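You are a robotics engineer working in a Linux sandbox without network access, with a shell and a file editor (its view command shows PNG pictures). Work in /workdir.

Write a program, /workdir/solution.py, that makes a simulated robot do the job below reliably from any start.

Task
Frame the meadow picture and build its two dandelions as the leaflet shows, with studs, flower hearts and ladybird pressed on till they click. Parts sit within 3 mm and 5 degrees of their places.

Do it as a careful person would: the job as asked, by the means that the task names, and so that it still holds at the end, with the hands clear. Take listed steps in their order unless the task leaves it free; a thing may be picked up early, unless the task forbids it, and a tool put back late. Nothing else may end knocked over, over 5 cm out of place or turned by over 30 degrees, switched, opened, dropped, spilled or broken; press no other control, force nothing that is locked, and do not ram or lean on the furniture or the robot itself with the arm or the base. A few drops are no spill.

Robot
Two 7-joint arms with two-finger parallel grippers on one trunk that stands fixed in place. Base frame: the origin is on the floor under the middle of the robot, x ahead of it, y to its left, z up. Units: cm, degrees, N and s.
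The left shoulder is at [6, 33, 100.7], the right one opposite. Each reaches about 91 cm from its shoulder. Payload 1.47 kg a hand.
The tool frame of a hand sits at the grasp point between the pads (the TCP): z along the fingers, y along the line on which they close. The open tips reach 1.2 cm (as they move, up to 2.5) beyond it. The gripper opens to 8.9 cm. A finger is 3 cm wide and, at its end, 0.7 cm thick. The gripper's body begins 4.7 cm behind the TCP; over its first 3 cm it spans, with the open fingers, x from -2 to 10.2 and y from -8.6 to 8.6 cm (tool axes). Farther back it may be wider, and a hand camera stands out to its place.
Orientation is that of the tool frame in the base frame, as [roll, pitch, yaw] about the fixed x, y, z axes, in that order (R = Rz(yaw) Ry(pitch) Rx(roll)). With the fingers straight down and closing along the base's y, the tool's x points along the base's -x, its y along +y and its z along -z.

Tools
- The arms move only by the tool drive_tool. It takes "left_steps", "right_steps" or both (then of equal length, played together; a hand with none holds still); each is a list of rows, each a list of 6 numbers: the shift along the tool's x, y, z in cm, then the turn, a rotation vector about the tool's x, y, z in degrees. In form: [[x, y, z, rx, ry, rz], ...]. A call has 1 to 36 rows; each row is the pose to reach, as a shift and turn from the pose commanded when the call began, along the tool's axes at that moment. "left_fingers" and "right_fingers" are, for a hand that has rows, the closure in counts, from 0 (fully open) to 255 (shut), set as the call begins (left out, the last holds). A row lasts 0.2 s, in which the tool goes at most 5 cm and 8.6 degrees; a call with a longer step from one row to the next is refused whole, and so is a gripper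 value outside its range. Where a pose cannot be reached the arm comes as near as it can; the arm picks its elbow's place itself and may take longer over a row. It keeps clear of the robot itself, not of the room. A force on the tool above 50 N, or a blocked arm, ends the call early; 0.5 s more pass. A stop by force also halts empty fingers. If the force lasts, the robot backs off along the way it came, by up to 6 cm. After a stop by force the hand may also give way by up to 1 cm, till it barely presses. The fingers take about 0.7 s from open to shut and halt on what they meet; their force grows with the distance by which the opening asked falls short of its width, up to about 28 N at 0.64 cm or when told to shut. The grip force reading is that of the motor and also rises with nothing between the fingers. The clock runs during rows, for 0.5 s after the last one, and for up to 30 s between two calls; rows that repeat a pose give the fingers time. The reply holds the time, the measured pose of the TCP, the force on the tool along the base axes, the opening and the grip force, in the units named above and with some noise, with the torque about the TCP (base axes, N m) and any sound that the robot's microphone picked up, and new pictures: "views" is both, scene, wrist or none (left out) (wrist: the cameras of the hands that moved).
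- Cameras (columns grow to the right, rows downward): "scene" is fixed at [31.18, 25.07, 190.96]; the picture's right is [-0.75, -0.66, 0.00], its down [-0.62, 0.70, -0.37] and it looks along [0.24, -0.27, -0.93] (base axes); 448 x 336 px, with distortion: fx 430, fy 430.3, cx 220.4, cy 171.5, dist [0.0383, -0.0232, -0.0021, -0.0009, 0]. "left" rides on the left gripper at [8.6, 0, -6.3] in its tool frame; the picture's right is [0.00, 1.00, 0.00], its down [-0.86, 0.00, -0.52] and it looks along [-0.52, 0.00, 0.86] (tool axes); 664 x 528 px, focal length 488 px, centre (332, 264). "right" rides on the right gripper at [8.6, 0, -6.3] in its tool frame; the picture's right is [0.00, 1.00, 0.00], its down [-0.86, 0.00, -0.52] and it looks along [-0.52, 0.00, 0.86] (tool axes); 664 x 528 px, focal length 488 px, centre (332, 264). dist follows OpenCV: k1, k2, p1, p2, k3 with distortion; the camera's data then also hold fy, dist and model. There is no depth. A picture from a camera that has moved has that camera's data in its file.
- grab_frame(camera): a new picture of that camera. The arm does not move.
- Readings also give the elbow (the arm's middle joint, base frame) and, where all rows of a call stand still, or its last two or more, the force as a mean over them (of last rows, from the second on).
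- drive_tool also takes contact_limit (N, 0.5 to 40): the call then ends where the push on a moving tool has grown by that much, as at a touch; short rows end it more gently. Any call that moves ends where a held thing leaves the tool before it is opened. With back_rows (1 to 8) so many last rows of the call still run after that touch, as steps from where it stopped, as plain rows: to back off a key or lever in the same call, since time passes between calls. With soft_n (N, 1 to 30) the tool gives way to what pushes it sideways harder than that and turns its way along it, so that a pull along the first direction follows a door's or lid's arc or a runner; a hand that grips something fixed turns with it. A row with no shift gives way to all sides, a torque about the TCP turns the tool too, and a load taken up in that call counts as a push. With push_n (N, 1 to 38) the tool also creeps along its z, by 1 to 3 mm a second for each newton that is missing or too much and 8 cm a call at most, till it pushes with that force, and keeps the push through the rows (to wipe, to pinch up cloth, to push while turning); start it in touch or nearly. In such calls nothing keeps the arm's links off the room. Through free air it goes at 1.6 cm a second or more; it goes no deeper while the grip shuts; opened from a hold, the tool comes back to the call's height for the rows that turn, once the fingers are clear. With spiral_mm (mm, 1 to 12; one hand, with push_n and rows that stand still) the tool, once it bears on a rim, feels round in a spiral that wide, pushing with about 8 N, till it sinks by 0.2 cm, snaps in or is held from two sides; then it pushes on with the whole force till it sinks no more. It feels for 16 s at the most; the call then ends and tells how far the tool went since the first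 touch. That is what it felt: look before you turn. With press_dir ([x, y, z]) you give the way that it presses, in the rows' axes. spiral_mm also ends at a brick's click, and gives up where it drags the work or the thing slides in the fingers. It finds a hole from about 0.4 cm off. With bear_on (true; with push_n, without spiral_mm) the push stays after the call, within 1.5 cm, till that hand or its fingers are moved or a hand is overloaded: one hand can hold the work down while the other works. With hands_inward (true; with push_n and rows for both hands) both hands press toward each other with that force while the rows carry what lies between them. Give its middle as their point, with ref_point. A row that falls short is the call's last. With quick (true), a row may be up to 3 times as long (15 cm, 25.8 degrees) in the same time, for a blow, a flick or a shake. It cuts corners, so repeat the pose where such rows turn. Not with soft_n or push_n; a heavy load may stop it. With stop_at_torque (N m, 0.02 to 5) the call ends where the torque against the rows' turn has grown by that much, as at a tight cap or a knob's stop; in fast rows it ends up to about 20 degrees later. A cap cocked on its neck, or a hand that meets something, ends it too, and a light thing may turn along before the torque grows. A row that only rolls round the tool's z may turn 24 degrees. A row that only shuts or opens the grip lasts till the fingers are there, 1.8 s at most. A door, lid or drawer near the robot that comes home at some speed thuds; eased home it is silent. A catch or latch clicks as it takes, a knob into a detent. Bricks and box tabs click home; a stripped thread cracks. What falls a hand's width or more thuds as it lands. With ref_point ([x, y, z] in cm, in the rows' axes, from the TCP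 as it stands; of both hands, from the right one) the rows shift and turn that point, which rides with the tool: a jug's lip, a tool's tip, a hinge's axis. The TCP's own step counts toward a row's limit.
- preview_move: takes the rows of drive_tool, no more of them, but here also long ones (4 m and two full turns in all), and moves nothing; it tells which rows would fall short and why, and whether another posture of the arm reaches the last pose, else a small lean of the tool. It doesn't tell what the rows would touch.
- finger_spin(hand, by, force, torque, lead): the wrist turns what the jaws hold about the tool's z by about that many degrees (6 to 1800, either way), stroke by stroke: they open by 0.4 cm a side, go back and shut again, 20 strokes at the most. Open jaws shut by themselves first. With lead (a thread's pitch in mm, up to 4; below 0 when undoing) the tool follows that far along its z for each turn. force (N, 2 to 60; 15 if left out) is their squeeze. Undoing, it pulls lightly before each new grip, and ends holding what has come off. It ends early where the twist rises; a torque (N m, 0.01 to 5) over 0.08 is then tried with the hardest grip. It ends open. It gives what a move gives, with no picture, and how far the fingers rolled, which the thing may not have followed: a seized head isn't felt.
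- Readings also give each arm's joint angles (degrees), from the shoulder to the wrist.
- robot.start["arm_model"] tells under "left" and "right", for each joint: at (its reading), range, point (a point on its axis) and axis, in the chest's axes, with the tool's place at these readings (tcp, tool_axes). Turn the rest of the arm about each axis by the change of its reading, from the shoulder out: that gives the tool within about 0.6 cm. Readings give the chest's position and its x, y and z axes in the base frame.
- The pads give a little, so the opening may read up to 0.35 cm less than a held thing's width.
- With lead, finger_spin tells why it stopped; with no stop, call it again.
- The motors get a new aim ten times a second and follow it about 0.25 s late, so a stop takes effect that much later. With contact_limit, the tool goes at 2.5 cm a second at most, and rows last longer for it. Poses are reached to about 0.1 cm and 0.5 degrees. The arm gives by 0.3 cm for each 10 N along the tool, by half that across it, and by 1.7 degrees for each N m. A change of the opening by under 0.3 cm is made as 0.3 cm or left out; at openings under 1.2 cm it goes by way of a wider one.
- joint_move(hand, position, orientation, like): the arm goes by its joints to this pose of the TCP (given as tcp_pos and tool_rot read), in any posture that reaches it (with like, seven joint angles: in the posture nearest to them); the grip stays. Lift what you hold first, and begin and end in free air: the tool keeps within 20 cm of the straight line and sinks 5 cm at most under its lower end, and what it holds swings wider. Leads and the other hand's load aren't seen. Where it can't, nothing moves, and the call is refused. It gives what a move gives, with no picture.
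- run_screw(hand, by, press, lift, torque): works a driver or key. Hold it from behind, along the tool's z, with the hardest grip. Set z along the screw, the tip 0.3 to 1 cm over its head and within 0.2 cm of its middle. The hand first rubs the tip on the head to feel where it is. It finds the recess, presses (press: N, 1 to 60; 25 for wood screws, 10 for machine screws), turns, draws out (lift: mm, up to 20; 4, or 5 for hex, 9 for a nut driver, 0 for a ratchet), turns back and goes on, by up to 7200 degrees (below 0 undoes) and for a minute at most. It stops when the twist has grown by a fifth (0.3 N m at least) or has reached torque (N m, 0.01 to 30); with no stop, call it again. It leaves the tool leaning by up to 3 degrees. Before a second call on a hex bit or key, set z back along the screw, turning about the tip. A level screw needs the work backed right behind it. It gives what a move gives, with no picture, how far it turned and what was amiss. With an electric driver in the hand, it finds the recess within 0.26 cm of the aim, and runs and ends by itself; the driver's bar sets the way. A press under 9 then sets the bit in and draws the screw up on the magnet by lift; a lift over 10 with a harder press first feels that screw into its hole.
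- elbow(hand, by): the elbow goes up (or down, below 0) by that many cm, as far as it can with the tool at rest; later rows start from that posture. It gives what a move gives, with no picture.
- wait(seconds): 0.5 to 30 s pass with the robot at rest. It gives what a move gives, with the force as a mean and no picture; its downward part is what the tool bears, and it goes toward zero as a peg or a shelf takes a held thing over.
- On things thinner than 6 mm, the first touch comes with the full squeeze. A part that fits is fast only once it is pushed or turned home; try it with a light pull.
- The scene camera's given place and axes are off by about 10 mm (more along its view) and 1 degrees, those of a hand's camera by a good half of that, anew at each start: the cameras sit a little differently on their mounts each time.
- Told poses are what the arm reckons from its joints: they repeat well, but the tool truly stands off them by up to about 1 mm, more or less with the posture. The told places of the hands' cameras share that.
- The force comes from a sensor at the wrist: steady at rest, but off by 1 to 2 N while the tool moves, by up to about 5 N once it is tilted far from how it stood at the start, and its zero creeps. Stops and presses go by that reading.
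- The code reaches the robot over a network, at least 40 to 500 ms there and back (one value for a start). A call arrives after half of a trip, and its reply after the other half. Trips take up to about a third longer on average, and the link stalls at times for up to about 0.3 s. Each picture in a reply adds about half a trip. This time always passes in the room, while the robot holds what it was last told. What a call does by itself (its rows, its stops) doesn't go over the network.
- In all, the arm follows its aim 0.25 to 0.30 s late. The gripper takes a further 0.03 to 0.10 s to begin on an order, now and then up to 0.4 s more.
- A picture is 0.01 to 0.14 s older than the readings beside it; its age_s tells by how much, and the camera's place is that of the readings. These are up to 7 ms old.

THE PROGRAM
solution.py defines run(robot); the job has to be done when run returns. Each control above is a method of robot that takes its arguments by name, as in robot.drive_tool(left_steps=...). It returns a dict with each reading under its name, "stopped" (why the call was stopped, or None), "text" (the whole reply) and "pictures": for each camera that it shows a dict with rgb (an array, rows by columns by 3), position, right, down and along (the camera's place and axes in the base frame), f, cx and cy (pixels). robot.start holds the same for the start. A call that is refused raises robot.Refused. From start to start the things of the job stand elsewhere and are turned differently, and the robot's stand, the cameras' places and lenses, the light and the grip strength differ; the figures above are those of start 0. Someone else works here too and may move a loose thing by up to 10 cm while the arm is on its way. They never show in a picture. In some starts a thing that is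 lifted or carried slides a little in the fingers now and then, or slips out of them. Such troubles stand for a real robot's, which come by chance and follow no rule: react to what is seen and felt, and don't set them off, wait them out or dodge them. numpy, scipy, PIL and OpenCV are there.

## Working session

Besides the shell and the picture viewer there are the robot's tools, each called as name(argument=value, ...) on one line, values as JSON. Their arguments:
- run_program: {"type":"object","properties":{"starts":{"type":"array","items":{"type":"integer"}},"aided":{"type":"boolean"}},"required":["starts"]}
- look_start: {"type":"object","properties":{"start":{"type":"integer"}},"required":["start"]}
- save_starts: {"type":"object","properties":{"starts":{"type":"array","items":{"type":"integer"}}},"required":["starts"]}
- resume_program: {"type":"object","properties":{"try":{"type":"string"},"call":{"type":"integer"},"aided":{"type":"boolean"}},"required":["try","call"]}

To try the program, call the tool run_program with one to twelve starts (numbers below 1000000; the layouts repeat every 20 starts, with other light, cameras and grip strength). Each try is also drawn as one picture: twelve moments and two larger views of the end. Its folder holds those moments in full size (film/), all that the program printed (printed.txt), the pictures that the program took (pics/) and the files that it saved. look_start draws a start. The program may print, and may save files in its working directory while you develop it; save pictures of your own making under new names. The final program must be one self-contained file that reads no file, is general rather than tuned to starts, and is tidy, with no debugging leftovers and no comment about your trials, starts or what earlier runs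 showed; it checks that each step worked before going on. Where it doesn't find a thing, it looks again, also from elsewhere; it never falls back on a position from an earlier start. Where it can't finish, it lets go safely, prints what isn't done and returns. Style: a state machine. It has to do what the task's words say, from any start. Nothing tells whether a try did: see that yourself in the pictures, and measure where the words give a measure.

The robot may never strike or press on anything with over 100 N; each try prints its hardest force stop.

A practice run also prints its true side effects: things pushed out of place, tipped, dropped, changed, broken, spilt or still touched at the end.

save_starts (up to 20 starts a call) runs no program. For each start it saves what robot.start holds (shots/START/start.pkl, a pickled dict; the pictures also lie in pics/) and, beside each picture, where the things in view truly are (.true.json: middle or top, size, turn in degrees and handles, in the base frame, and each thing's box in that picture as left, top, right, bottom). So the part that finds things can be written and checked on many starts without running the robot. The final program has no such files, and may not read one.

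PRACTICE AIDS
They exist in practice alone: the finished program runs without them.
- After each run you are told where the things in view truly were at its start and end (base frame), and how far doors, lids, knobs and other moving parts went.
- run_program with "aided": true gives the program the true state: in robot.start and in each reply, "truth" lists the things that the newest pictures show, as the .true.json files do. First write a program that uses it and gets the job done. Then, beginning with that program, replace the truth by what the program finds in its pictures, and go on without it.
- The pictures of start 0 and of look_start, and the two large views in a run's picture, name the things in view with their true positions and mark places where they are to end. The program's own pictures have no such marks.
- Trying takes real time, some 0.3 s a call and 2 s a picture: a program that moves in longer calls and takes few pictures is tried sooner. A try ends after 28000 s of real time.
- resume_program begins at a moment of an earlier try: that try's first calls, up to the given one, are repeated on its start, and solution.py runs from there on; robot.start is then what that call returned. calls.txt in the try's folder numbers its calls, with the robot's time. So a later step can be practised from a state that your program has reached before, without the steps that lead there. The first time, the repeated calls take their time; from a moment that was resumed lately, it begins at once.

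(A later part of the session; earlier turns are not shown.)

```bash
cd /workdir && cat src/d_hand.py src/e_scene.py
```

```text
# ---------------------------------------------------------------- hands

FULL_OPENING, SQUEEZE, HAND_LENGTH, WRIST_OFFSET = 8.9, 1.0, 24.65, 7.6
UPPER_ARM, FOREARM, ARM_LENGTH = 29.8, 35.1, 63.6
MOST_ROWS = 36
ELBOW_HOUSING = lattice([(-4, 4), (-13.5, 13.5), (0, 0)], 30)


class Trouble(Exception):
    """A step did not go as it should."""


class Stopped(Trouble):
    """The robot ended a move early."""


class BoardMoved(Trouble):
    """The board has to be found anew."""


def steep(pose):
    return bool(pose[2, 2] > -0.58)


def tip_reach(width):
    """How far the fingertips stand beyond the TCP at this opening."""
    return np.sqrt(5.5 ** 2 - (width / 2 - 0.893) ** 2) - 3.004


def finger_boxes(width):
    """Pad, bracket and knuckle of both fingers as ranges along the tool's x, y and z."""
    tip = tip_reach(width)
    sizes = ((1.5, 0, 0.72, 0, 4.0), (0.95, 0.72, 1.45, 0.65, 4.0), (1.6, 0, 4.2, 3.8, 8.0))
    return [((-x, x), (side * (width / 2 + y0), side * (width / 2 + y1)), (tip - z1, tip - z0))
            for x, y0, y1, z0, z1 in sizes for side in (1, -1)]


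@cache
def finger_shape(width):
    return Shape([box(*ranges) for ranges in finger_boxes(width)])


@cache
def hand_points(width):
    """Points all over the fingers, the gripper's body, the wrist and the camera."""
    fingers = [lattice(ranges, step) for ranges, step
               in zip(finger_boxes(width), (0.55, 0.55, 0.8, 0.8, 1.5, 1.5))]
    bulk = [lattice(ranges, 2.5) for ranges in (((-2, 2), (-6.5, 6.5), (-8, -5.5)),
                                                ((-3.8, 3.8), (-6.5, 6.5), (-17, -8)),
                                                ((-5, 5), (-5, 5), (-30, -17)),
                                                ((7, 11.3), (-1.5, 1.5), (-9.5, -5.3)))]
    return np.vstack(fingers + bulk)


class Hand:
    """One arm with its gripper and camera."""

    def __init__(self, robot, name):
        self.robot, self.name = robot, name
        self.side = 1 if name == "left" else -1
        self.model = robot.start["arm_model"][name]
        self.chest = np.array(robot.start["chest position"])
        self.shoulder = self.chest + self.model["point"][0]
        self.read(robot.start)
        self.aim = self.pose
        self.mount = inv(self.pose) @ camera_pose(robot.start["pictures"][name])
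        self.parking = self.upright((44, 32 * self.side, 120), self.mirrored(90))
        self.clicked = False
        self.forget_camera()

    def forget_camera(self):
        self.camera_error, self.doubt = np.eye(4), 0.5
        self.table = self.table_colour = None

    def read(self, reply):
        turn = Rotation.from_euler("xyz", reply[self.name + "_tool_rot"], degrees=True)
        self.pose = frame(reply[self.name + "_tcp_pos"], turn.as_rotvec(degrees=True))
        self.width = reply[self.name + "_width"]
        self.force = np.array(reply[self.name + "_ft_force"])
        self.joints = np.array(reply[self.name + "_joint angles"])

    def outward(self, place):
        return bearing(np.asarray(place)[:2] - self.shoulder[:2])

    def wind(self, pose):
        """The hand's yaw from the outward direction; the last joint can't pass 0 or 360."""
        return (yaw_of(pose @ FINGERS_DOWN) - self.outward(at(pose))) % 360

    def mirrored(self, wind):
        """This hand's counterpart of a wind of the right hand."""
        return wind if self.side < 0 else 360 - wind

    def holds(self, part):
        return abs(self.width - part.span + 0.03) < (0.7 if part.fallen else 0.33)

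    def wrist(self, pose):
        """The line from the shoulder to the wrist."""
        arm = at(pose) - HAND_LENGTH * pose[:3, 2] - self.shoulder
        across = arm - (arm @ pose[:3, 2]) * pose[:3, 2]
        return arm - WRIST_OFFSET * across / norm(across)

    def spare(self, pose):
        """By how many cm the pose is within reach; negative if it is not."""
        if not 16 <= self.wind(pose) <= 344:
            return -100.0
        stretch = norm(self.wrist(pose))
        least = 20 + 25 * (1 + pose[2, 2])
        return min(ARM_LENGTH - stretch, stretch - least, self.side * at(pose)[1] + 22)

    def leans_well(self, pose):
        """Leaning fingers have to point outward, and steep ones aside, to keep the wrist high."""
        aside = abs(wrap(bearing(pose[:3, 2]) - self.outward(at(pose))))
        return 42 < aside < 95 if steep(pose) else aside < 55 or pose[2, 2] < -0.95

    def first_in_reach(self, *poses):
        return next((pose for pose in poses if self.spare(pose) > 0), poses[-1])

    def body(self, pose, width):
        """Points all over the hand at this pose, and round the elbow's housing."""
        wrist = self.wrist(pose)
        span = norm(wrist)
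        bend = (UPPER_ARM ** 2 + span ** 2 - FOREARM ** 2) / (2 * UPPER_ARM * span)
        rise = np.arcsin(wrist[2] / span) + np.arccos(np.clip(bend, -1, 1))
        elbow = UPPER_ARM * np.array([np.cos(rise), 0, np.sin(rise)])
        housing = apply(flat(self.shoulder, bearing(wrist)), elbow + ELBOW_HOUSING)
        return np.vstack([apply(pose, hand_points(round(width, 1))), housing])

    def upright(self, place, wind=180):
        return tool_pose(place, self.outward(place) + wind)

    def kinematics(self, joints):
        """The tool's pose at these joint angles, and its rates of change with them."""
        model, pose, screws = self.model, frame(self.chest), []
        for point, axis, angle in zip(model["point"], model["axis"], joints - model["at"]):
            screws.append((apply(pose, point), pose[:3, :3] @ axis))
            pose = pose @ frame(point, np.multiply(axis, angle)) @ frame(np.negative(point))
        axes = Rotation.from_matrix(np.transpose(model["tool_axes"]))
        pose = pose @ frame(model["tcp"], axes.as_rotvec(degrees=True))
        return pose, np.array([np.r_[np.radians(np.cross(axis, at(pose) - point)), axis]
                               for point, axis in screws]).T

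    def posture(self, pose):
        """Joint angles for the pose with the elbow up, neither swung in nor out."""
        joints = np.array([-self.side * self.outward(at(pose)), 15, 0, 95, 0, 60,
                           self.side * (self.wind(pose) - 180)])
        for _ in range(8):
            reached, rates = self.kinematics(joints)
            rates[:, 2] = 0
            miss = np.r_[at(pose) - at(reached), turn_of(pose @ inv(reached))]
            step = np.linalg.solve(rates.T @ rates + 1e-3 * np.eye(7), rates.T @ miss)
            joints += step / max(1, np.abs(step).max() / 25)
        return wrap(joints)

    def righted(self, pose):
        """The upright pose from which the last joint need not turn on the way to this one."""
        return self.upright(at(pose), 180 + self.side * self.posture(pose)[6].clip(-160, 160))

    def between(self, start, goal, step, turn_step):
        """Poses on the straight way to the goal, turning the way that the last joint can."""
        ends = np.array([np.r_[at(p), self.wind(p) + self.outward(at(p)), lean_of(p @ FINGERS_DOWN)]
                         for p in (start, goal)])
        change = ends[1] - ends[0]
        turn = abs(change[3]) + norm(change[4:])
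        count = int(np.ceil(max(norm(change[:3]) / step, turn / turn_step, 1e-3)))
        states = ends[0] + np.outer(np.arange(1, count + 1) / count, change)
        return [tool_pose(state[:3], state[3], state[4:]) for state in states]

    def jump(self, pose):
        """Goes through free air by the joints, so that the elbow stays up; else straight."""
        angles = Rotation.from_matrix(pose[:3, :3]).as_euler("xyz", degrees=True)
        try:
            reply = self.robot.joint_move(hand=self.name, position=at(pose).tolist(),
                                          orientation=angles.tolist(), like=self.posture(pose).tolist())
        except self.robot.Refused:
            self.move(pose)
            return
        self.read(reply)
        self.aim = self.pose if reply["stopped"] else pose
        if reply["stopped"]:
            raise Stopped(reply["stopped"])

    def swing(self, goal, stride=25):
        """Goes a long way in several jumps."""
        if goal is None:
            raise Trouble("the pose is out of reach")
        for pose in self.between(self.aim, goal, stride, 25 if steep(self.aim) or steep(goal) else 400):
            self.jump(pose)

    def drive(self, poses, opening=None, **options):
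        """One call of drive_tool through these poses; gives its reply."""
        steps = [inv(self.aim) @ pose for pose in poses]
        options[self.name + "_steps"] = [np.r_[at(s), turn_of(s)].round(4).tolist() for s in steps]
        if opening is not None:
            counts = np.clip(round(255 * (1 - opening / FULL_OPENING)), 0, 255)
            options[self.name + "_fingers"] = int(counts)
        reply = self.robot.drive_tool(**options)
        self.read(reply)
        self.clicked |= any(sound in str(reply.get("heard")) for sound in ("snap", "click"))
        stopped = reply["stopped"] or ""
        if "as much as was asked" in stopped:
            way = at(poses[-1]) - at(self.aim)
            self.aim = shifted(self.aim, way * (way @ (at(self.pose) - at(self.aim))) / (way @ way))
        elif stopped or norm(at(self.pose) - at(poses[-1])) > 1.5:
            self.aim = self.pose
            if "spiral_mm" not in options:
                raise Stopped(stopped or "the arm fell short")
        else:
            self.aim = poses[-1]
        return reply

    def move(self, *goals, opening=None):
        """Goes straight from one goal nearby to the next."""
        poses = [self.aim]
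        for goal in goals:
            poses += self.between(poses[-1], goal, 2, 6)
        for first in range(1, len(poses), MOST_ROWS):
            self.drive(poses[first:first + MOST_ROWS], opening)

    def feel(self, goal, limit, step=0.4):
        """Goes straight toward the goal; tells whether it met something on the way."""
        step = max(step, norm(at(goal) - at(self.aim)) / (MOST_ROWS - 2))
        reply = self.drive(self.between(self.aim, goal, step, 4), contact_limit=limit)
        return bool(reply["stopped"])

    def spiral(self):
        """Feels round for the peg on whose tip the held part bears."""
        self.drive([self.aim] * 2, push_n=5, spiral_mm=4, press_dir=(-self.aim[2, :3]).tolist())
        self.aim = self.pose

    def grip(self, opening):
        self.drive([self.aim] * 3, opening)

    def take(self, part, pick):
        """Goes round a part and shuts the fingers on it."""
        self.move(pick @ frame(-2.6 * Z))
        if self.feel(pick, 3, 0.3) and norm(at(self.pose) - at(pick)) > 0.3:
            raise Trouble(f"the fingers met something at the {part.kind.name}")
        self.grip(part.span - SQUEEZE)
        log("width", self.width)
        if not self.holds(part):
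            raise Trouble(f"the fingers hold {self.width:.2f} cm, not a {part.kind.name}")

    def look(self):
        reply = self.drive([self.aim], views="wrist")
        return View(self, reply["pictures"][self.name])

    def viewpoint(self, target, distance, wind):
        """A reachable pose from which the camera looks at the target, or None."""
        outward = self.outward(target)
        axis = flat((0, 0, 0), outward)[:3, 1]
        for lean in range(0, 50, 5):
            pose = tool_pose((0, 0, 0), outward + wind, -lean * axis)
            sight = apply(pose @ self.mount, np.array([0, -0.06, 1]) * distance)
            pose = shifted(pose, target - sight)
            if self.spare(pose) > 0.5:
                return pose
        return None


# ---------------------------------------------------------------- the scene

@dataclass(eq=False)
class Part:
    kind: Kind
    pose: np.ndarray
    votes: Counter = field(default_factory=Counter)    # how well each kind has fitted it so far
    fallen: bool = False                               # it does not stand upright on the table

    @property
    def tilt(self):
        return norm(lean_of(self.pose))

    @property
    def span(self):
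        """Its width between the fingers."""
        return self.kind.height if self.kind.is_rail and 45 < self.tilt < 135 else self.kind.width

    def cover(self, grow=0.03):
        return self.kind.shape.cover(self.pose, grow)

    def footprint(self, margin=0.0):
        return FINE.stamp(apply(self.pose, self.kind.shape.points), margin)

    def distance(self, place):
        """How far a place lies outside the part, seen from above."""
        x, y, _ = apply(inv(self.pose), np.r_[place[:2], at(self.pose)[2]])
        straight = (self.kind.length - self.kind.width) / 2
        return np.hypot(max(abs(x) - straight, 0), y) - self.kind.width / 2

    def gap(self, board):
        """About how far the part lies from the board."""
        points = apply(inv(board) @ self.pose, self.kind.skin)
        return (np.abs(points) - BOARD.points.max(0))[:, :2].max(1).min()

    def overlaps(self, other):
        return min(self.distance(at(other.pose)) - other.kind.width / 2,
                   other.distance(at(self.pose)) - self.kind.width / 2) < -0.6

    def coloured(self, view, points, cover):
        """How much these points of the part's frame have its colour in the picture."""
        return view.share(self.kind.likeness, apply(self.pose, points), cover)

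    def striped(self, view, cover):
        """Whether a rail shows the gilt strip of its upper side."""
        half, top = self.kind.length / 2 - 3.5, self.kind.height
        lines = [apply(self.pose, lattice([(-half, half), (y, y), (top, top)], 0.5))
                 for y in (-0.65, -0.1, 0, 0.1, 0.65)]
        light = [view.share(lambda tints: tints[..., 2], line, cover) for line in lines]
        return max(light[1:4]) - max(light[0], light[4]) > 0.17

    def sized(self, view, cover):
        """How well the part's outline parts the bare table from the rest."""
        kind, half = self.kind, self.kind.length / 2
        if kind.is_rail:
            beyond = [lattice([(x, x), (-0.8, 0.8), (0, 0)], 0.4) for x in (half + 0.5, -half - 0.5)]
            return float(not any(self.coloured(view, end, cover + self.cover()) > 0.3 for end in beyond))
        around = view.share(is_bare, apply(self.pose, circle(half + 0.3, 0)), cover + self.cover(0.2))
        return around - view.share(is_bare, apply(self.pose, circle(half - 0.35, 0.5)), cover)

    def measure(self, view, cover):
        """The part as it is fitted to the picture, or None if edges, size or colour don't agree."""
        kind = self.kind
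        free = freedoms([X / 2, Y / 2], [2 * Z]) if kind.is_rail else freedoms([X / 4, Y / 4])
        pose, support = fit(view, kind.shape, self.pose, free, cover)
        part = Part(kind, ladybird_facing(view, pose) if kind is LADYBIRD else pose)
        size, colour = part.sized(view, cover), part.coloured(view, kind.skin, cover)
        part.votes[kind] = support * size * (2 if kind.is_rail else colour)
        part.support = (support, size, colour)
        shaped = support * size > (0.72 if kind.is_rail else 0.55)
        return part if shaped and colour > (0.02 if self.votes else 0.15) else None


def spot_round_parts(view, z, cover):
    """Patches of each round kind's colour and size."""
    pixels, seen = FINE.from_above(view, z + 0.75, cover)
    tints = sample(view.tints, pixels)
    for kind in (k for k in KINDS if not k.is_rail):
        like, radius = kind.likeness(tints), kind.width / 2
        around = FINE.disc(radius + 1.1) & ~FINE.disc(radius + 0.45, radius + 1.1)
        score = np.nan_to_num(mean_under(like, seen, FINE.disc(0.85 * radius), 0.95)
                              - mean_under(like, seen, around, 0.75))
        peaks = (score > 0.25) & (score == FINE.morph(score, cv2.MORPH_DILATE, 1.2))
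        for cell in np.argwhere(peaks):
            yield Part(kind, flat(np.r_[FINE.place(cell), z]))


def spot_rails(view, z, cover):
    """Strips of the rails' colour that end where a rail would."""
    pixels, seen = COARSE.from_above(view, z + 1.6, cover)
    like = np.where(seen, LONG_RAIL.likeness(sample(view.tints, pixels)) > 0.2, np.nan)
    middles = COARSE.xy[COARSE.morph(like == 1, cv2.MORPH_OPEN, 0.5)]
    middles = middles[::len(middles) // 2500 + 1]
    turns = [flat((0, 0, 0), yaw) for yaw in range(0, 180, 3)]

    def mean_at(x, y):
        probes = lattice([x, y, (0, 0)], 2)
        return np.transpose([COARSE.read(like, middles[:, None] + apply(turn, probes)[:, :2]).mean(1)
                             for turn in turns])

    for kind in (LONG_RAIL, SHORT_RAIL):
        half = kind.length / 2
        ends = [mean_at((x, x), (-0.5, 0.5)) for x in (half + 1.6, -half - 1.6)]
        sides = [mean_at((-5, 5), (y, y)) for y in (2.6, -2.6)]
        tips = [mean_at((x, 0.8 * x), (-0.7, 0.7)) for x in (half - 1, 1 - half)]
        body = mean_at((3 - half, half - 3), (-0.7, 0.7))
        score = np.nan_to_num((body + np.minimum(*tips)) / 2 - np.maximum(*ends)
                              - np.nan_to_num(np.fmin(*sides)))
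        while score.size and score.max() > 0.7:
            best = np.argwhere(score >= score.max() - 0.02)
            near = best[norm(middles[best[:, 0]] - middles[best[0, 0]], axis=1) < 3]
            middle = middles[near[:, 0]].mean(0)
            yield Part(kind, shifted(turns[near[len(near) // 2, 1]], np.r_[middle, z]))
            score[norm(middles - middle, axis=1) < 2.5] = 0


class Scene:
    """What is known of the table: the board, the parts and the room around them."""

    def __init__(self, board):
        self.board = self.home = board
        self.loose, self.mounted = [], []
        self.ground = np.zeros(FINE.shape, bool)

    @property
    def table(self):
        return at(self.board)[2]

    @property
    def assembly(self):
        return sum((step.shape for step in self.mounted), BOARD)

    def on_table(self, pose):
        return flat(np.r_[at(pose)[:2], self.table], yaw_of(pose))

    def footprint(self, margin=0.0, slide=(0, 0, 0)):
        """The cells under the board, and those that it passes over in a slide."""
        points = apply(self.board, BOARD.points)
        return FINE.stamp(np.vstack([points, points + slide]), margin)

    def cover(self, grow=0.1):
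        return self.assembly.cover(self.board, grow)

    def things(self, without=None):
        return self.cover() + [piece for part in self.loose if part is not without for piece in part.cover()]

    def table_colour(self, view):
        pixels, seen = FINE.from_above(view, self.table, self.cover())
        return np.median(sample(view.smooth, pixels)[seen & self.footprint(3)], axis=0)

    def bare_table(self, view):
        """The cells that the view shows bare and that hang together with the known table."""
        pixels, seen = FINE.from_above(view, self.table, self.cover())
        near = norm(FINE.xy - at(view.pose)[:2], axis=2) < 1.5 * (at(view.pose)[2] - self.table)
        cells = FINE.morph(seen & near & is_bare(sample(view.tints, pixels)), cv2.MORPH_OPEN, 0.5)
        labels = cv2.connectedComponents(cells.astype(np.uint8))[1]
        return cells & np.isin(labels, labels[cells & (self.ground | self.footprint(1.5))])

    def observe(self, view):
        """Brings the map of the table and of the loose parts up to date; gives the parts seen."""
        cells, cover = self.bare_table(view), self.cover()
        self.ground |= cells | self.footprint(1)
        known = [part for part in self.loose if cells[part.footprint()].mean() < 0.4]
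        taken = self.footprint(1.5) | np.any([part.footprint(0.5) for part in known], axis=0)

        def amid_table(guess):
            around = guess.footprint(1.9) & ~guess.footprint(0.4)
            return cells[around].sum() > max(0.45 * (around & ~taken).sum(), 0.2 * around.sum())

        def measured(guesses):
            parts = (guess.measure(view, cover + [c for p in known if not p.overlaps(guess) for c in p.cover()])
                     for guess in guesses)
            return [part for part in parts if part]

        found = measured(filter(amid_table, [*spot_rails(view, self.table, cover),
                                             *spot_round_parts(view, self.table, cover)]))
        found += measured(p for p in self.loose if not any(p.kind is q.kind and p.overlaps(q) for q in found)
                          and view.shows(apply(p.pose, p.kind.skin), cover).sum() > (6 if p.kind.is_rail else 30))
        rivals = [[other.votes for other in found + known if other.overlaps(part)] for part in found]
        for part, votes in zip(found, [sum(votes, Counter()) for votes in rivals]):
            part.votes = votes
        self.loose = []
        for part in sorted(found + known, key=lambda p: -p.votes[p.kind]):
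            if not any(part.overlaps(other) for other in self.loose):
                self.loose.append(part)
        return [part for part in found if part in self.loose]

    def locate_board(self, view, cover=(), least=0.4):
        """Fits the board to a picture, in the end without its parts, which have play."""
        free = freedoms([X * 0.3, Y * 0.3, Z * 0.06], [Z])
        board, support = fit(view, self.assembly, self.board, free, list(cover))
        if support < least:
            raise BoardMoved("the board is not where it was")
        parts = sum((step.shape for step in self.mounted), Shape()).cover(board, 0.1)
        fine, s2 = refine([view], BOARD, board, freedoms([X * 0.05, Y * 0.05], [Z * 0.25]), [*cover, *parts], (3, 2, 2))
        log("board", support, at(board) - at(self.board), yaw_of(board) - yaw_of(self.board), "bare", s2, at(fine) - at(board), yaw_of(fine) - yaw_of(board))
        self.board = self.on_table(fine)
        return fine

    def locate_seat(self, view, step, cover):
        """The seat's pose, in the end by its own pegs."""
        board = self.locate_board(view, cover)
        rest = sum((done.shape for done in self.mounted), Shape(BOARD.solids[:2])).cover(board, 0.02)
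        fine, support = fit(view, step.pegs, board, freedoms([X * 0.06, Y * 0.06]), cover + rest, (3, 2, 2))
        log("pegs", support, at(fine) - at(board))
        return (fine if support > 0.6 else self.locate_board(view, cover, 0.7)) @ step.seat

    def shows_mounted(self, view, step):
        """Whether the picture shows the step's part on its seat."""
        kind = step.kind
        with suppress(BoardMoved):
            self.locate_board(view, step.shape.cover(self.board, 0.3))
        seat, cover = self.board @ step.seat, self.cover(0.03)
        free = freedoms([X * 0.06, Y * 0.06], [Z * 0.2]) if kind.is_rail else freedoms(np.eye(3) * 0.1)
        pose, support = refine([view], kind.shape, seat, free, cover, (5, 3, 2) if kind.clicks else (3, 2, 2))
        part = Part(kind, pose)
        colour = part.coloured(view, kind.skin, cover)
        log("check", str(step), support, norm(at(pose) - at(seat)), colour)
        debug(view, [(kind.shape, pose), (self.assembly, self.board)], kind.shape.cover(pose))
        if kind.is_rail:
            return support > 0.6 and part.striped(view, cover)
        if not kind.clicks:
            return support > 0.7 or colour > 0.2
        turn = yaw_of(inv(seat) @ ladybird_facing(view, pose)) if kind is LADYBIRD else 0
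        shown = support > (0.38 if colour > 0.5 else 0.5)
        return shown and norm(at(pose) - at(seat)) < 0.45 and abs(turn) < 3.5

    def missing(self):
        """The kinds of which fewer parts are known than are still needed."""
        needed = [step.kind for step in LEAFLET if step not in self.mounted]
        return [k for k in KINDS if needed.count(k) > sum(p.kind is k for p in self.loose)]

    def level_ground(self):
        """The cells of the table with nothing on them but the board and the parts."""
        return (FINE.morph(self.ground, cv2.MORPH_CLOSE, 0.4)
                | np.any([part.footprint(1.2) for part in self.loose], axis=0))

    def heights(self, without=None):
        """The level of the table, and on it those of the board and the parts."""
        heights = np.full(FINE.shape, self.table)
        for solid, pose, _ in self.things(without):
            points = apply(pose, solid.points)
            heights = np.maximum(heights, FINE.stamp(points) * points[:, 2].max())
        return heights

    def terrain(self):
        """How high the rest may be: low clutter, and the leaning leaflet and the walls."""
        ground = self.level_ground()
        table = FINE.morph(ground, cv2.MORPH_CLOSE, 4)
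        x, y = FINE.xy[table].T
        reached = np.arange(FINE.shape[0])[:, None] >= np.median(table.argmax(0)[table.any(0)]) + 4 * FINE.per_cm
        behind = np.maximum.accumulate(reached & ~table, axis=0)
        leaning = np.minimum(np.cumsum(behind, axis=0) / FINE.per_cm * np.tan(np.radians(62)), 26)
        walls = ((FINE.xy[..., 0] > x.max()) | (FINE.xy[..., 1] > max(y.max(), 50))
                 | (FINE.xy[..., 1] < min(y.min(), -50)))
        return self.table + 2.0 * (reached & ~ground), self.table + np.where(walls, 200, leaning)


class Relief:
    """The heights of all things over the table's plane, widened by three margins."""

    def __init__(self, scene, without=None):
        low, tall = scene.terrain()
        heights = np.maximum(low, scene.heights(without))
        self.levels = np.dstack([np.maximum(FINE.morph(heights, cv2.MORPH_DILATE, near),
                                            FINE.morph(tall, cv2.MORPH_DILATE, far))
                                 for near, far in ((0.25, 0.5), (0.6, 1.5), (1.2, 3))])

    def room(self, points):
        """By how many of the margins the points stay clear of everything."""
        return int((points[:, 2:] > FINE.read(self.levels, points)).all(0).sum())
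```

```bash
cd /workdir && cat src/f_plan.py
```

```text
# ---------------------------------------------------------------- planning

CARRY_LEVEL, STAND_OFF, RELEASE = 6.8, 6.5, 0.8
PITCHES = (0, -7, 7, -14, 14, -22, -30, -38, -45, -52)
STEEPEST_MOUNT = 14


@dataclass
class Plan:
    """How a hand takes a part, and the spot to put it on; None if it goes to its seat."""
    hand: Hand
    part: Part
    pick: np.ndarray     # the tool's pose
    grip: np.ndarray     # the part's pose in the tool's frame
    opening: float
    cost: float
    spot: np.ndarray = None
    put: np.ndarray = None    # the tool's pose at the seat
    tries: int = 0
    presses: int = 0
    retaken: bool = False


@cache
def pitched(pitch):
    """The hand's turn with its camera's side lowered by the pitch."""
    return tool_pose((0, 0, 0), 0, -pitch * Y)


@cache
def grip_of(kind, pitch, along):
    """The pose in the tool's frame of a level part that the pitched fingers hold low down."""
    side = 1 if pitch >= 0 else -1
    inset = min(1.5, 0.35 / np.tan(np.radians(2 * abs(pitch) + 0.1)))
    tool = pitched(pitch)
    low_corner = apply(tool, (1.5 * side, 0, tip_reach(kind.width)))
    return inv(shifted(tool, (along - side * inset, 0, 0.75 if kind.is_rail else 0.17) - low_corner))


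def grasps(part, to_mount):
    """Cost, tool pose, grip and opening of each way to take a part."""
    kind = part.kind
    pitches = [pitch for pitch in PITCHES if abs(pitch) <= STEEPEST_MOUNT or not to_mount]
    if kind.is_rail:
        hole = kind.length / 2 - 1.3
        alongs = [6.5 - hole, 5 - hole, 3.5 - hole] + ([] if to_mount else [0, 3, 6])
        rolls = [0] if to_mount else [0, -6, 6, -13, 13, -20, 20]
        grips = [(0.07 * abs(pitch) + 0.14 * abs(roll) + 0.1 * abs(along) + 3 * rise,
                  grip_of(kind, pitch, along) @ frame(Z * 0.9, X * roll)
                  @ frame(-Z * (0.9 + rise + 0.02 * abs(roll))))
                 for pitch, along, roll, rise in product(pitches, alongs, rolls, (0, 0.4))]
    else:
        grips = [(0.07 * abs(pitch), grip_of(kind, pitch, 0)) for pitch in pitches]
        grips += [(1.3, grip_of(kind, 0, along)) for along in (-0.9, 0.9)]
    for turn in range(0, 360, 180 if kind.is_rail else 15):
        spin = flat((0, 0, 0), turn)
        askew = abs(wrap(turn, 180)) * (kind is LADYBIRD)
        for (cost, grip), slack in product(grips, (1.6, 0.7)):
            if askew <= 30 or not to_mount:
                yield (cost + 0.02 * askew + 1.5 * (1.6 - slack), part.pose @ spin @ inv(grip),
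                       grip @ inv(spin) if kind is LADYBIRD else grip, kind.width + slack)


def rail_rescues(part, to_mount):
    """The same for a fallen rail. It is passed to the other hand, or else set down as it lies."""
    kind = part.kind
    lying = max((part.pose @ frame(kind.middle, X * roll) @ frame(-kind.middle)
                 for roll in range(0, 360, 90)), key=lambda pose: pose[2, 2])
    for cost, tool, grip, opening in grasps(Part(kind, lying), to_mount):
        grip = inv(tool) @ part.pose if to_mount else grip @ frame(Z * (part.span - kind.width) / 2)
        yield cost, tool, grip, opening + part.span - kind.width


def round_rescues(part, _):
    """The same for a fallen round part, which is set down as near to upright as may be."""
    kind, axis, tip = part.kind, part.pose[:3, 2], tip_reach(part.kind.width)
    pinch = apply(part.pose, Z * (0.5 if kind.clicks else 0.35))
    for turn, pitch, along, depth in product(range(0, 360, 15), (-45, -30, -14, 0, 14, 22, 30),
                                             (-0.9, -0.45, 0, 0.45, 0.9), (0.1, 0.25, 0.5)):
        tool = flat(pinch, bearing(axis) + turn) @ pitched(pitch) @ frame((along, 0, depth - tip))
        askew = 0.3 < abs(tool[:3, 1] @ axis) < (0.9 if kind.clicks else 2)
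        for put in map(pitched, [pitch] if askew else (14, 0, -14, -30, -45, -58, -70)):
            held = put @ inv(tool) @ part.pose
            tilt = np.degrees(np.arccos(held[2, 2].clip(-1, 1)))
            low = apply(held, kind.shape.points)[:, 2].min()
            rest = min(low, apply(put, [(-1.5, 0, tip), (1.5, 0, tip)])[:, 2].min() - 0.1)
            cost = 0.06 * tilt if tilt < max(35, min(95, part.tilt - 30)) else 15
            cost += 20 * askew + 2.5 * (low - rest) + 2 * (0.5 - depth) + 1 + put[2, 2]
            grip = inv(put) @ flat(np.r_[apply(held, kind.middle)[:2], rest])
            yield cost, tool, grip, kind.width + 1.3


def stand_off(kind, pick):
    """The pose from which the camera sees the part before the fingers go round it."""
    return pick @ frame((3 if kind.is_rail else 0, 0, -STAND_OFF))


class Planner:
    """Finds ways to take, carry and set down parts in the scene as it is now."""

    def __init__(self, scene, hands, working, failures):
        self.scene, self.hands, self.working = scene, hands, working
        self.failures = failures    # hand and wind of the grips that led to trouble
        self.relief = cache(lambda without=None: Relief(scene, without))

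    def raised(self, pose, points):
        """The pose, lifted until all the points are above the board's pegs."""
        low = apply(pose, points)[:, 2].min()
        return shifted(pose, Z * max(0, self.scene.table + CARRY_LEVEL - low))

    def hover(self, hand, kind, put, grip):
        """The pose above and beside a seat from which both the held part and the peg are seen."""
        aside = (put @ grip)[:3, 1] if kind.is_rail else -put[:3, 0] * (1, 1, 0)
        if kind.is_rail:
            aside = aside * np.sign(aside @ (hand.shoulder - at(put)))
        pose = shifted(put, aside * (2.8 if kind.is_rail else kind.width / 2))
        return self.raised(pose, at(grip)[None])

    def picks(self, part, hand, to_mount):
        """The ways in which the hand can take the part, cheapest first."""
        plans, relief = [], self.relief(part)
        ways = grasps if not part.fallen else rail_rescues if part.kind.is_rail else round_rescues
        for cost, tool, grip, opening in sorted(ways(part, to_mount), key=lambda way: way[0]):
            while plans and plans[0].cost <= cost:
                yield plans.pop(0)
            if not hand.leans_well(tool):
                continue
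            back = stand_off(part.kind, tool)
            if all(hand.spare(pose) > 0 for pose in (tool, back, self.raised(tool, hand_points(0)))):
                room = min(relief.room(hand.body(pose, opening))
                           for pose in (tool, back, tool @ frame(-2 * Z)))
                cost += (3 - room) ** 2 * 0.3 + 0.2 * (hand is not self.working)
                cost += 0.001 * abs(hand.wind(tool) - 180)
                cost += 0.7 * sum(hand is other and abs(hand.wind(tool) - wind) < 25
                                  for other, wind in self.failures)
                if room:
                    insort(plans, Plan(hand, part, tool, grip, opening, cost), key=lambda p: p.cost)
        yield from plans

    def best_picks(self, parts, to_mount):
        """Each hand's cheapest way to take each of the parts, cheapest first."""
        plans = (next(self.picks(part, hand, to_mount), None) for part in parts for hand in self.hands)
        return sorted(filter(None, plans), key=lambda plan: plan.cost)

    def put(self, plan, target):
        """The cost and the tool pose of the best way to set the part down there, or None."""
        hand, kind, ways = plan.hand, plan.part.kind, []
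        for pose in kind.alike(target):
            tool = pose @ inv(plan.grip)
            poses = (shifted(tool, Z * 0.3), self.hover(hand, kind, tool, plan.grip))
            spare = min(hand.spare(pose) for pose in poses)
            if spare > 0 and hand.leans_well(tool):
                room = min(self.relief(plan.part).room(hand.body(pose, kind.width + RELEASE))
                           for pose in poses)
                cost = (3 - room) ** 2 * 0.3 + 0.001 * abs(hand.wind(tool) - hand.wind(plan.pick))
                ways += [(cost + 0.1 * max(0, 2 - spare), tool)] if room else []
        return min(ways, key=lambda way: way[0], default=None)

    def direct(self, parts, seat):
        """The best plan that takes one of the parts straight to the seat, or None."""
        best, puts = None, {}
        for part, hand in product(parts, self.hands):
            for plan in self.picks(part, hand, True):
                plan.cost += 0.12 * norm(at(part.pose) - at(seat))
                if best and plan.cost >= best.cost:
                    break
                key = (plan.hand, plan.grip.round(3).tobytes())
                if key not in puts:
                    puts[key] = self.put(plan, seat)
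                if puts[key]:
                    plan.cost += puts[key][0]
                    best = plan if not best or plan.cost < best.cost else best
        return best

    def spots(self, part, reserved=False):
        """Poses of the part on free table, nearest first."""
        scene, kind = self.scene, part.kind
        taken = ~scene.level_ground() | scene.footprint(1) | reserved
        taken |= np.any([p.footprint() for p in scene.loose if p is not part], axis=0)
        found = []
        for yaw in range(0, 180, 30) if kind.is_rail else [yaw_of(part.pose)]:
            half = (kind.length / 2 + 1.8, kind.width / 2 + 2.2 + 2 * part.fallen)
            kernel = FINE.oblong(half, yaw, 16) if kind.is_rail else FINE.disc(half[1])
            free = cv2.filter2D(taken.astype(np.float32), -1, kernel.astype(np.float32)) < 0.5
            places = FINE.xy[::8, ::8][free[::8, ::8]]
            found += [flat(np.r_[xy, scene.table], yaw) for xy in places]
        return sorted(found, key=lambda pose: norm(at(pose) - at(part.pose)))

    def relay(self, parts, seat=None, reserved=False):
        """A plan that moves one of the parts to a spot from which it gets to the seat, or None."""
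        for plan in self.best_picks(parts, False):
            kind = plan.part.kind
            for margin in (1.5, -3):
                takers = [h for h in self.hands if seat is None or reach(h, kind, seat) > margin]
                spots = (spot for spot in self.spots(plan.part, reserved)
                         if any(reach(h, kind, spot) > margin for h in takers)
                         and self.put(plan, spot))
                for plan.spot in islice(spots, 0, 24, 3):
                    if seat is None or self.direct([Part(kind, plan.spot)], seat):
                        return plan
        return None

    def rescue(self, part):
        """A plan that turns a fallen part up or brings it onto the free table, or None."""
        plans = self.best_picks([part], True) if part.kind.is_rail and part.tilt > 45 else []
        return plans[0] if plans else self.relay([part])

    def slide(self, steps, stuck=()):
        """The shift of the board that best brings the seats in reach, and the parts in its way."""
        scene, level, options = self.scene, self.scene.level_ground(), []
        prints = [(p, p.footprint(2.4 if p.kind is LONG_RAIL else 0.6)) for p in scene.loose]
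        here = scene.footprint(0.6)
        takers = {}
        for step in steps:
            near = {h: max((reach(h, p.kind, p.pose) for p in scene.loose if p.kind is step.kind),
                           default=0) for h in self.hands}
            takers[step] = [h for h in self.hands if near[h] >= min(-5, max(near.values()))]
        for shift in product(np.arange(4.5, -22, -1.5), (0, -3, 3, -6, 6), [0]):
            swept = scene.footprint(0.6, shift) & ~here
            if not level[swept].all():
                continue
            blockers = [part for part, cells in prints if cells[swept].any()]
            cost = 2.5 * len(blockers) + 0.8 * any(shift) + 0.02 * norm(shift)
            board = shifted(scene.board, shift)
            cost += sum(np.interp(part.gap(board), (1.5, 3.5), (12 if part in stuck else 0.5, 0))
                        for part in scene.loose if part not in blockers)
            cost += 50 * bool(stuck and blockers)
            for step in steps:
                seat = board @ step.seat
                spare = {hand: reach(hand, step.kind, seat) for hand in self.hands}
                cost += np.interp(max(spare[h] for h in takers[step]), (-5, -3, 0, 1.5), (1, 0.4, 0.3, 0))
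                if step is steps[0]:
                    cost += 10 * max(0, 1.5 - max(spare.values()))
            options.append((cost, np.array(shift), blockers))
        return min(options, key=lambda option: option[0])[1:]

    def route(self, hand, goal, load=np.zeros((0, 3))):
        """Poses that lead the hand clear of everything to the goal, and how far it may swing at once."""
        points = np.vstack([hand_points(round(hand.width, 1)), load])
        first, last = self.raised(hand.aim, points), self.raised(goal, points)
        start, end = (self.raised(hand.upright(at(pose), hand.wind(pose)), points) if steep(pose) else pose
                      for pose in (first, last))

        def like(pose, place):
            return tool_pose(place, hand.outward(place) + hand.wind(pose), lean_of(pose @ FINGERS_DOWN))

        routes = [[], [like(end, at(start))], [like(start, at(end))]]
        for z in (max(at(start)[2], at(end)[2]), self.scene.table + 30):
            hub = np.r_[at(self.scene.home)[:2] + (-18, 15 * hand.side), z]
            routes.append([like(start, hub), like(end, hub)])
        best = (0, None)
        for vias in routes:
            stops = [first] * steep(first) + [start, *vias, end] + [last] * steep(last)
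            poses = [p for a, b in zip(stops, stops[1:]) for p in hand.between(a, b, 1.5, 8)]
            rooms = [self.relief().room(np.vstack([hand.body(p, hand.width), apply(p, load)]))
                     * (hand.spare(p) > -0.6) for p in poses]
            leaving = len(list(takewhile(lambda room: room == 0, rooms[:4])))
            room = min(rooms[leaving:-1], default=3) - 0.01 * sum(r < 2 for r in rooms)
            best = max(best, (room, stops), key=lambda way: way[0])
            if room >= 2:
                break
        if best[1] is None:
            raise Trouble("no clear way for the hand")
        return best[1], 4 * best[0] + 4


def reach(hand, kind, pose):
    """By how many cm the upright hand can reach a part's grip."""
    along = kind.length / 2 - 7.8 if kind.is_rail else 0
    return max(hand.spare(hand.upright(apply(pose, (x, 0, 2.5)))) for x in {along, -along})
```

```bash
cd /workdir && sed -n 1,300p src/g_job.py
```

```text
# ---------------------------------------------------------------- the job

class State(Enum):
    FIND_BOARD = auto()
    CALIBRATE = auto()
    SEARCH = auto()
    CHOOSE = auto()
    SLIDE = auto()
    PICK = auto()
    RELAY = auto()
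    HAND_OVER = auto()
    ALIGN = auto()
    INSERT = auto()
    CHECK = auto()
    RETAKE = auto()
    PRESS = auto()
    RESTORE = auto()
    RECOVER = auto()
    SET_ASIDE = auto()
    FIND_MOVED = auto()
    FIND_FALLEN = auto()
    REFIND_BOARD = auto()
    GIVE_UP = auto()
    DONE = auto()


MEETING = np.array([47, 0, 20])    # where the hands meet, above the table
PATIENCE = 70    # states that one step of the leaflet may take
SEARCHES = ((48, 330), (46, 250), (32, 150), (40, 30), (26, 90))    # distance, right hand's wind
BOARD_VIEWS = ((0, 0, 40, 330), (-7, 0, 36, 255), (-3, -7, 42, 180), (0, 7, 34, 90))


class Job:
    """The state machine. Each state is a method that returns the next state."""

    def __init__(self, robot):
        self.robot = robot
        self.hands = [Hand(robot, "right"), Hand(robot, "left")]
        self.hand = self.hands[0]
        self.scene = self.plan = self.seat = self.destination = self.lost = self.trouble = None
        self.holding = self.calibrated = self.unpressed = False
        self.effort = self.searches = self.slides = self.impasses = 0
        self.failures, self.faults = [], []

    def run(self):
        state = State.FIND_BOARD
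        while state is not State.DONE:
            self.effort += 1
            try:
                state = self.give_up() if self.effort > PATIENCE else getattr(self, state.name.lower())()
            except (Trouble, ValueError, self.robot.Refused) as trouble:
                print(f"{state.name}: {trouble}")
                self.trouble, state = trouble, State.RECOVER

    @property
    def steps(self):
        return LEAFLET[len(self.scene.mounted):] if self.scene else LEAFLET

    @property
    def idle_hand(self):
        return next(hand for hand in self.hands if hand is not self.hand)

    def planner(self):
        return Planner(self.scene, self.hands, self.hand, self.failures)

    def next_step(self):
        self.effort = self.searches = self.slides = self.impasses = 0
        self.failures = []
        return State.CHOOSE

    # ---- moving about

    def use(self, hand):
        """Makes this the working hand; the other one goes out of its way."""
        if hand is not self.hand:
            self.travel(self.hand.parking)
            self.hand = hand
        if hand.table:
            self.scene.board = shifted(self.scene.board, Z * (hand.table - self.scene.table))

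    def travel(self, goal):
        hand, load = self.hand, np.zeros((0, 3))
        if self.holding:
            load = apply(self.plan.grip, self.plan.part.kind.shape.points)
        (start, *stops), stride = self.planner().route(hand, goal, load)
        if norm(at(start) - at(hand.aim)) > 0.5:
            hand.move(start)
        for stop in stops:
            hand.swing(stop, stride)
        if norm(at(goal) - at(stops[-1])) > 0.1:
            hand.move(goal)

    def look_at(self, target, distance, wind):
        """A picture of the target from a safe pose, or None if there is none."""
        hand, relief = self.hand, Relief(self.scene)
        for other in sorted(range(30, 331, 30), key=lambda w: abs(w - wind)):
            pose = hand.viewpoint(target, distance, other)
            if pose is not None and relief.room(hand.body(pose, hand.width)) == 3:
                self.travel(pose)
                return hand.look()
        return None

    def explore(self, distance, wind, around, enough=lambda: False):
        """Looks over the working hand's half of the table, outward from a place."""
        scene, hand = self.scene, self.hand
        offset = FINE.xy - at(scene.home)[:2]
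        todo = (hand.side * offset[..., 1] > -2) & (np.abs(offset) < (30, 52)).all(-1)
        hand.grip(FULL_OPENING)
        while not enough():
            table = FINE.morph(scene.level_ground(), cv2.MORPH_DILATE, 1.5)
            places = FINE.xy[FINE.morph(todo & table, cv2.MORPH_OPEN, 1.5)]
            if not len(places):
                return
            nearest = places[norm(places - around[:2], axis=1).argmin()]
            target = places[norm(places - nearest, axis=1) < 0.45 * distance].mean(0)
            todo &= np.minimum(norm(FINE.xy - target, axis=2), norm(FINE.xy - nearest, axis=2)) > 5
            view = self.look_at(np.r_[target, scene.table], distance, hand.mirrored(wind))
            if view:
                scene.observe(view)
                seen = FINE.morph(FINE.from_above(view, scene.table)[1], cv2.MORPH_ERODE, 3)
                todo &= ~seen | (norm(FINE.xy - at(view.pose)[:2], axis=2) > 0.95 * distance)

    def lift(self):
        self.hand.move(self.planner().raised(self.hand.aim, hand_points(0)))

    def let_go(self):
        self.hand.grip(self.hand.width + RELEASE)
        self.holding = False
        self.lift()

    # ---- getting to know the place

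    def find_board(self):
        """Looks for the board from one place after another."""
        self.scene = None
        for hand in sorted(self.hands, key=lambda h: h is not self.hand):
            hand.forget_camera()
            if at(hand.pose)[2] < 100:
                hand.move(shifted(hand.aim, Z * 6), opening=FULL_OPENING)
        hand = self.hand = self.hands[0]
        self.hands[1].swing(self.hands[1].parking)
        for x, y, wind in ((62, -5, 330), (62, 15, 300), (72, -15, 300), (52, 0, 240)):
            hand.swing(hand.viewpoint(np.array([x, y, 76]), 50, wind))
            board = spot_board(hand.look(), BOARD, np.arange(64, 85, 2.5), [])
            if board is not None:
                self.scene = Scene(board)
                return State.CALIBRATE
        print("The picture board was not found.")
        return State.GIVE_UP

    def touch_board(self, board, views):
        """How much higher the board is felt to be than seen; adds two close pictures of it."""
        hand = self.hand
        touch = tool_pose(apply(board, (-8.7, 7 * hand.side, SLAB_TOP + tip_reach(0))),
                          yaw_of(board) - 90 * hand.side)
        hand.swing(hand.first_in_reach(shifted(touch, (3, 0, 14)), shifted(touch, Z * 14)))
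        views.append(hand.look())
        hand.move(shifted(touch, Z * 6), opening=0)
        if not hand.feel(shifted(touch, Z * -2.2), 2, 0.15):
            raise Trouble("the fingers did not meet the board")
        rise = Z * (at(hand.pose)[2] - at(touch)[2])
        hand.move(shifted(touch, Z * 12))
        hand.grip(FULL_OPENING)
        places = (apply(board, (-6, 4 * hand.side, 16)), at(hand.aim))
        hand.swing(hand.first_in_reach(*(tool_pose(p, yaw_of(board) + 90 * hand.side) for p in places)))
        views.append(hand.look())
        return rise

    def calibrate(self):
        """Each hand finds how its camera sits, feels the table's level and maps its side."""
        scene = self.scene
        for hand in self.hands:
            self.use(hand)
            views = []
            for x, y, distance, wind in BOARD_VIEWS:
                target = at(scene.board) + (x, y * hand.side, 0)
                hand.swing(hand.viewpoint(target, distance, hand.mirrored(wind)))
                views.append(hand.look())
            board = fit_camera(hand, views, scene.board, False)
            rise = self.touch_board(board, views)
            hand.camera_error = inv(views[0].told) @ shifted(views[0].pose, rise)
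            scene.board = scene.home = fit_camera(hand, views, shifted(board, rise), True)
            hand.doubt, hand.table, hand.table_colour = 0, scene.table, scene.table_colour(views[0])
            for view in views[:len(BOARD_VIEWS)]:
                scene.observe(view)
            self.explore(*SEARCHES[0], at(scene.board))
        self.calibrated = True
        return State.SEARCH if scene.missing() else State.CHOOSE

    def search(self):
        """Looks again for missing parts, each time from elsewhere."""
        scene, around = self.scene, at(self.hand.pose)
        self.searches += 1
        for hand in sorted(self.hands, key=lambda h: h is not self.hand):
            if scene.missing():
                self.use(hand)
                self.explore(*SEARCHES[self.searches % len(SEARCHES)], around,
                             lambda: not scene.missing())
        return State.SEARCH if scene.missing() and self.searches < 3 else State.CHOOSE

    # ---- one part

    def choose(self):
        """Decides what comes next: a rescue, a search, a slide of the board, a relay or a mounting."""
        scene, planner, steps = self.scene, self.planner(), self.steps
        if not steps:
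            return State.RESTORE
        kind, seat = steps[0].kind, scene.board @ steps[0].seat
        self.lost = next((part for part in scene.loose if part.fallen), None)
        if self.lost:
            self.plan = planner.rescue(self.lost)
            return State.PICK if self.plan else self.way_out([self.lost], State.FIND_FALLEN)
        if kind in scene.missing() and self.searches < len(SEARCHES):
            return State.SEARCH
        parts = [part for part in scene.loose if part.kind is kind]
        if not parts:
            print(f"No {kind.name} was found.")
            return State.GIVE_UP
        shift, blockers = planner.slide(steps) if self.may_slide() else (np.zeros(3), [])
        if shift.any() and not blockers:
            return self.slide_by(shift)
        self.plan = (planner.relay(blockers, reserved=scene.footprint(2, shift))
                     or planner.direct(parts, seat) or planner.relay(parts, seat))
        return State.PICK if self.plan else self.way_out(parts, State.SEARCH)

    def may_slide(self):
        return bool(self.scene.mounted) and self.slides < 3

    def slide_by(self, shift):
        self.destination = shifted(self.scene.board, shift)
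        return State.SLIDE

    def way_out(self, parts, look_again):
        """For parts that no hand gets at: takes the board away from them, or looks again."""
        print(f"No way was found to take the {parts[0].kind.name}.")
        self.impasses += 1
        beside = [part for part in parts if -0.5 < part.gap(self.scene.board) < 3.5]
        if beside and self.may_slide():
            shift, blockers = self.planner().slide(self.steps, beside)
            if shift.any() and not blockers:
                return self.slide_by(shift)
        return look_again if self.impasses < 4 else State.GIVE_UP

    def pick(self):
        """Measures the part from close by and grips it."""
        scene, plan, old, kind = self.scene, self.plan, self.plan.part, self.plan.part.kind
        self.use(plan.hand)
        self.hand.clicked = False
        self.hand.grip(plan.opening)
        self.travel(stand_off(kind, plan.pick))
        if old.fallen:
            scene.loose.remove(old)
            self.hand.take(old, plan.pick)
            return self.picked()
        part = min((p for p in scene.observe(self.hand.look()) if p.kind is kind),
                   key=lambda p: norm(at(p.pose) - at(old.pose)), default=None)
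        if part is None or not part.overlaps(old):
            scene.loose = [p for p in scene.loose if p is not old]
            raise Trouble(f"the {kind.name} is not where it was")
        turn = wrap(yaw_of(part.pose) - yaw_of(old.pose), kind.period) if kind.period else 0
        shift = at(part.pose) - at(old.pose)
        pick = twisted(plan.pick, np.r_[shift, Z * turn], at(old.pose))
        if (abs(turn) > 20 or norm(shift) > 1.5 or self.hand.spare(pick) < -0.5
                or not Relief(scene, part).room(self.hand.body(pick, plan.opening))):
            return State.CHOOSE
        self.hand.take(part, pick)
        plan.part, plan.pick = part, pick
        if not self.measure_grip(self.hand.look()) and len(self.failures) < 3:
            raise Trouble(f"the {kind.name} does not lie between the fingers as it should")
        scene.ground |= part.footprint(0.4)
        scene.loose.remove(part)
        return self.picked()

    def picked(self):
        self.holding = True
        if self.plan.spot is not None:
            return State.RELAY
        return State.HAND_OVER if self.plan.part.fallen else State.ALIGN

    def measure_grip(self, view):
        """Fits the held part to the picture; tells whether it was found between the fingers."""
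        if not self.hand.holds(self.plan.part):
            raise Trouble(f"the {self.plan.part.kind.name} is no longer held")
        pose = held_pose(view, self.plan.part.kind, self.plan.grip)
        if pose is not None:
            self.plan.grip = inv(view.tool) @ pose
        return pose is not None

    def relay(self):
        """Sets the held part down on the table."""
        plan, hand, planner = self.plan, self.hand, self.planner()
        way = planner.put(plan, plan.spot)
        if way is None:
            return State.SET_ASIDE
        self.travel(planner.raised(way[1], at(plan.grip)[None]))
        if not plan.part.fallen:
            self.measure_grip(hand.look())
        put = flat(at(plan.spot), yaw_of(hand.pose @ plan.grip)) @ inv(plan.grip)
```

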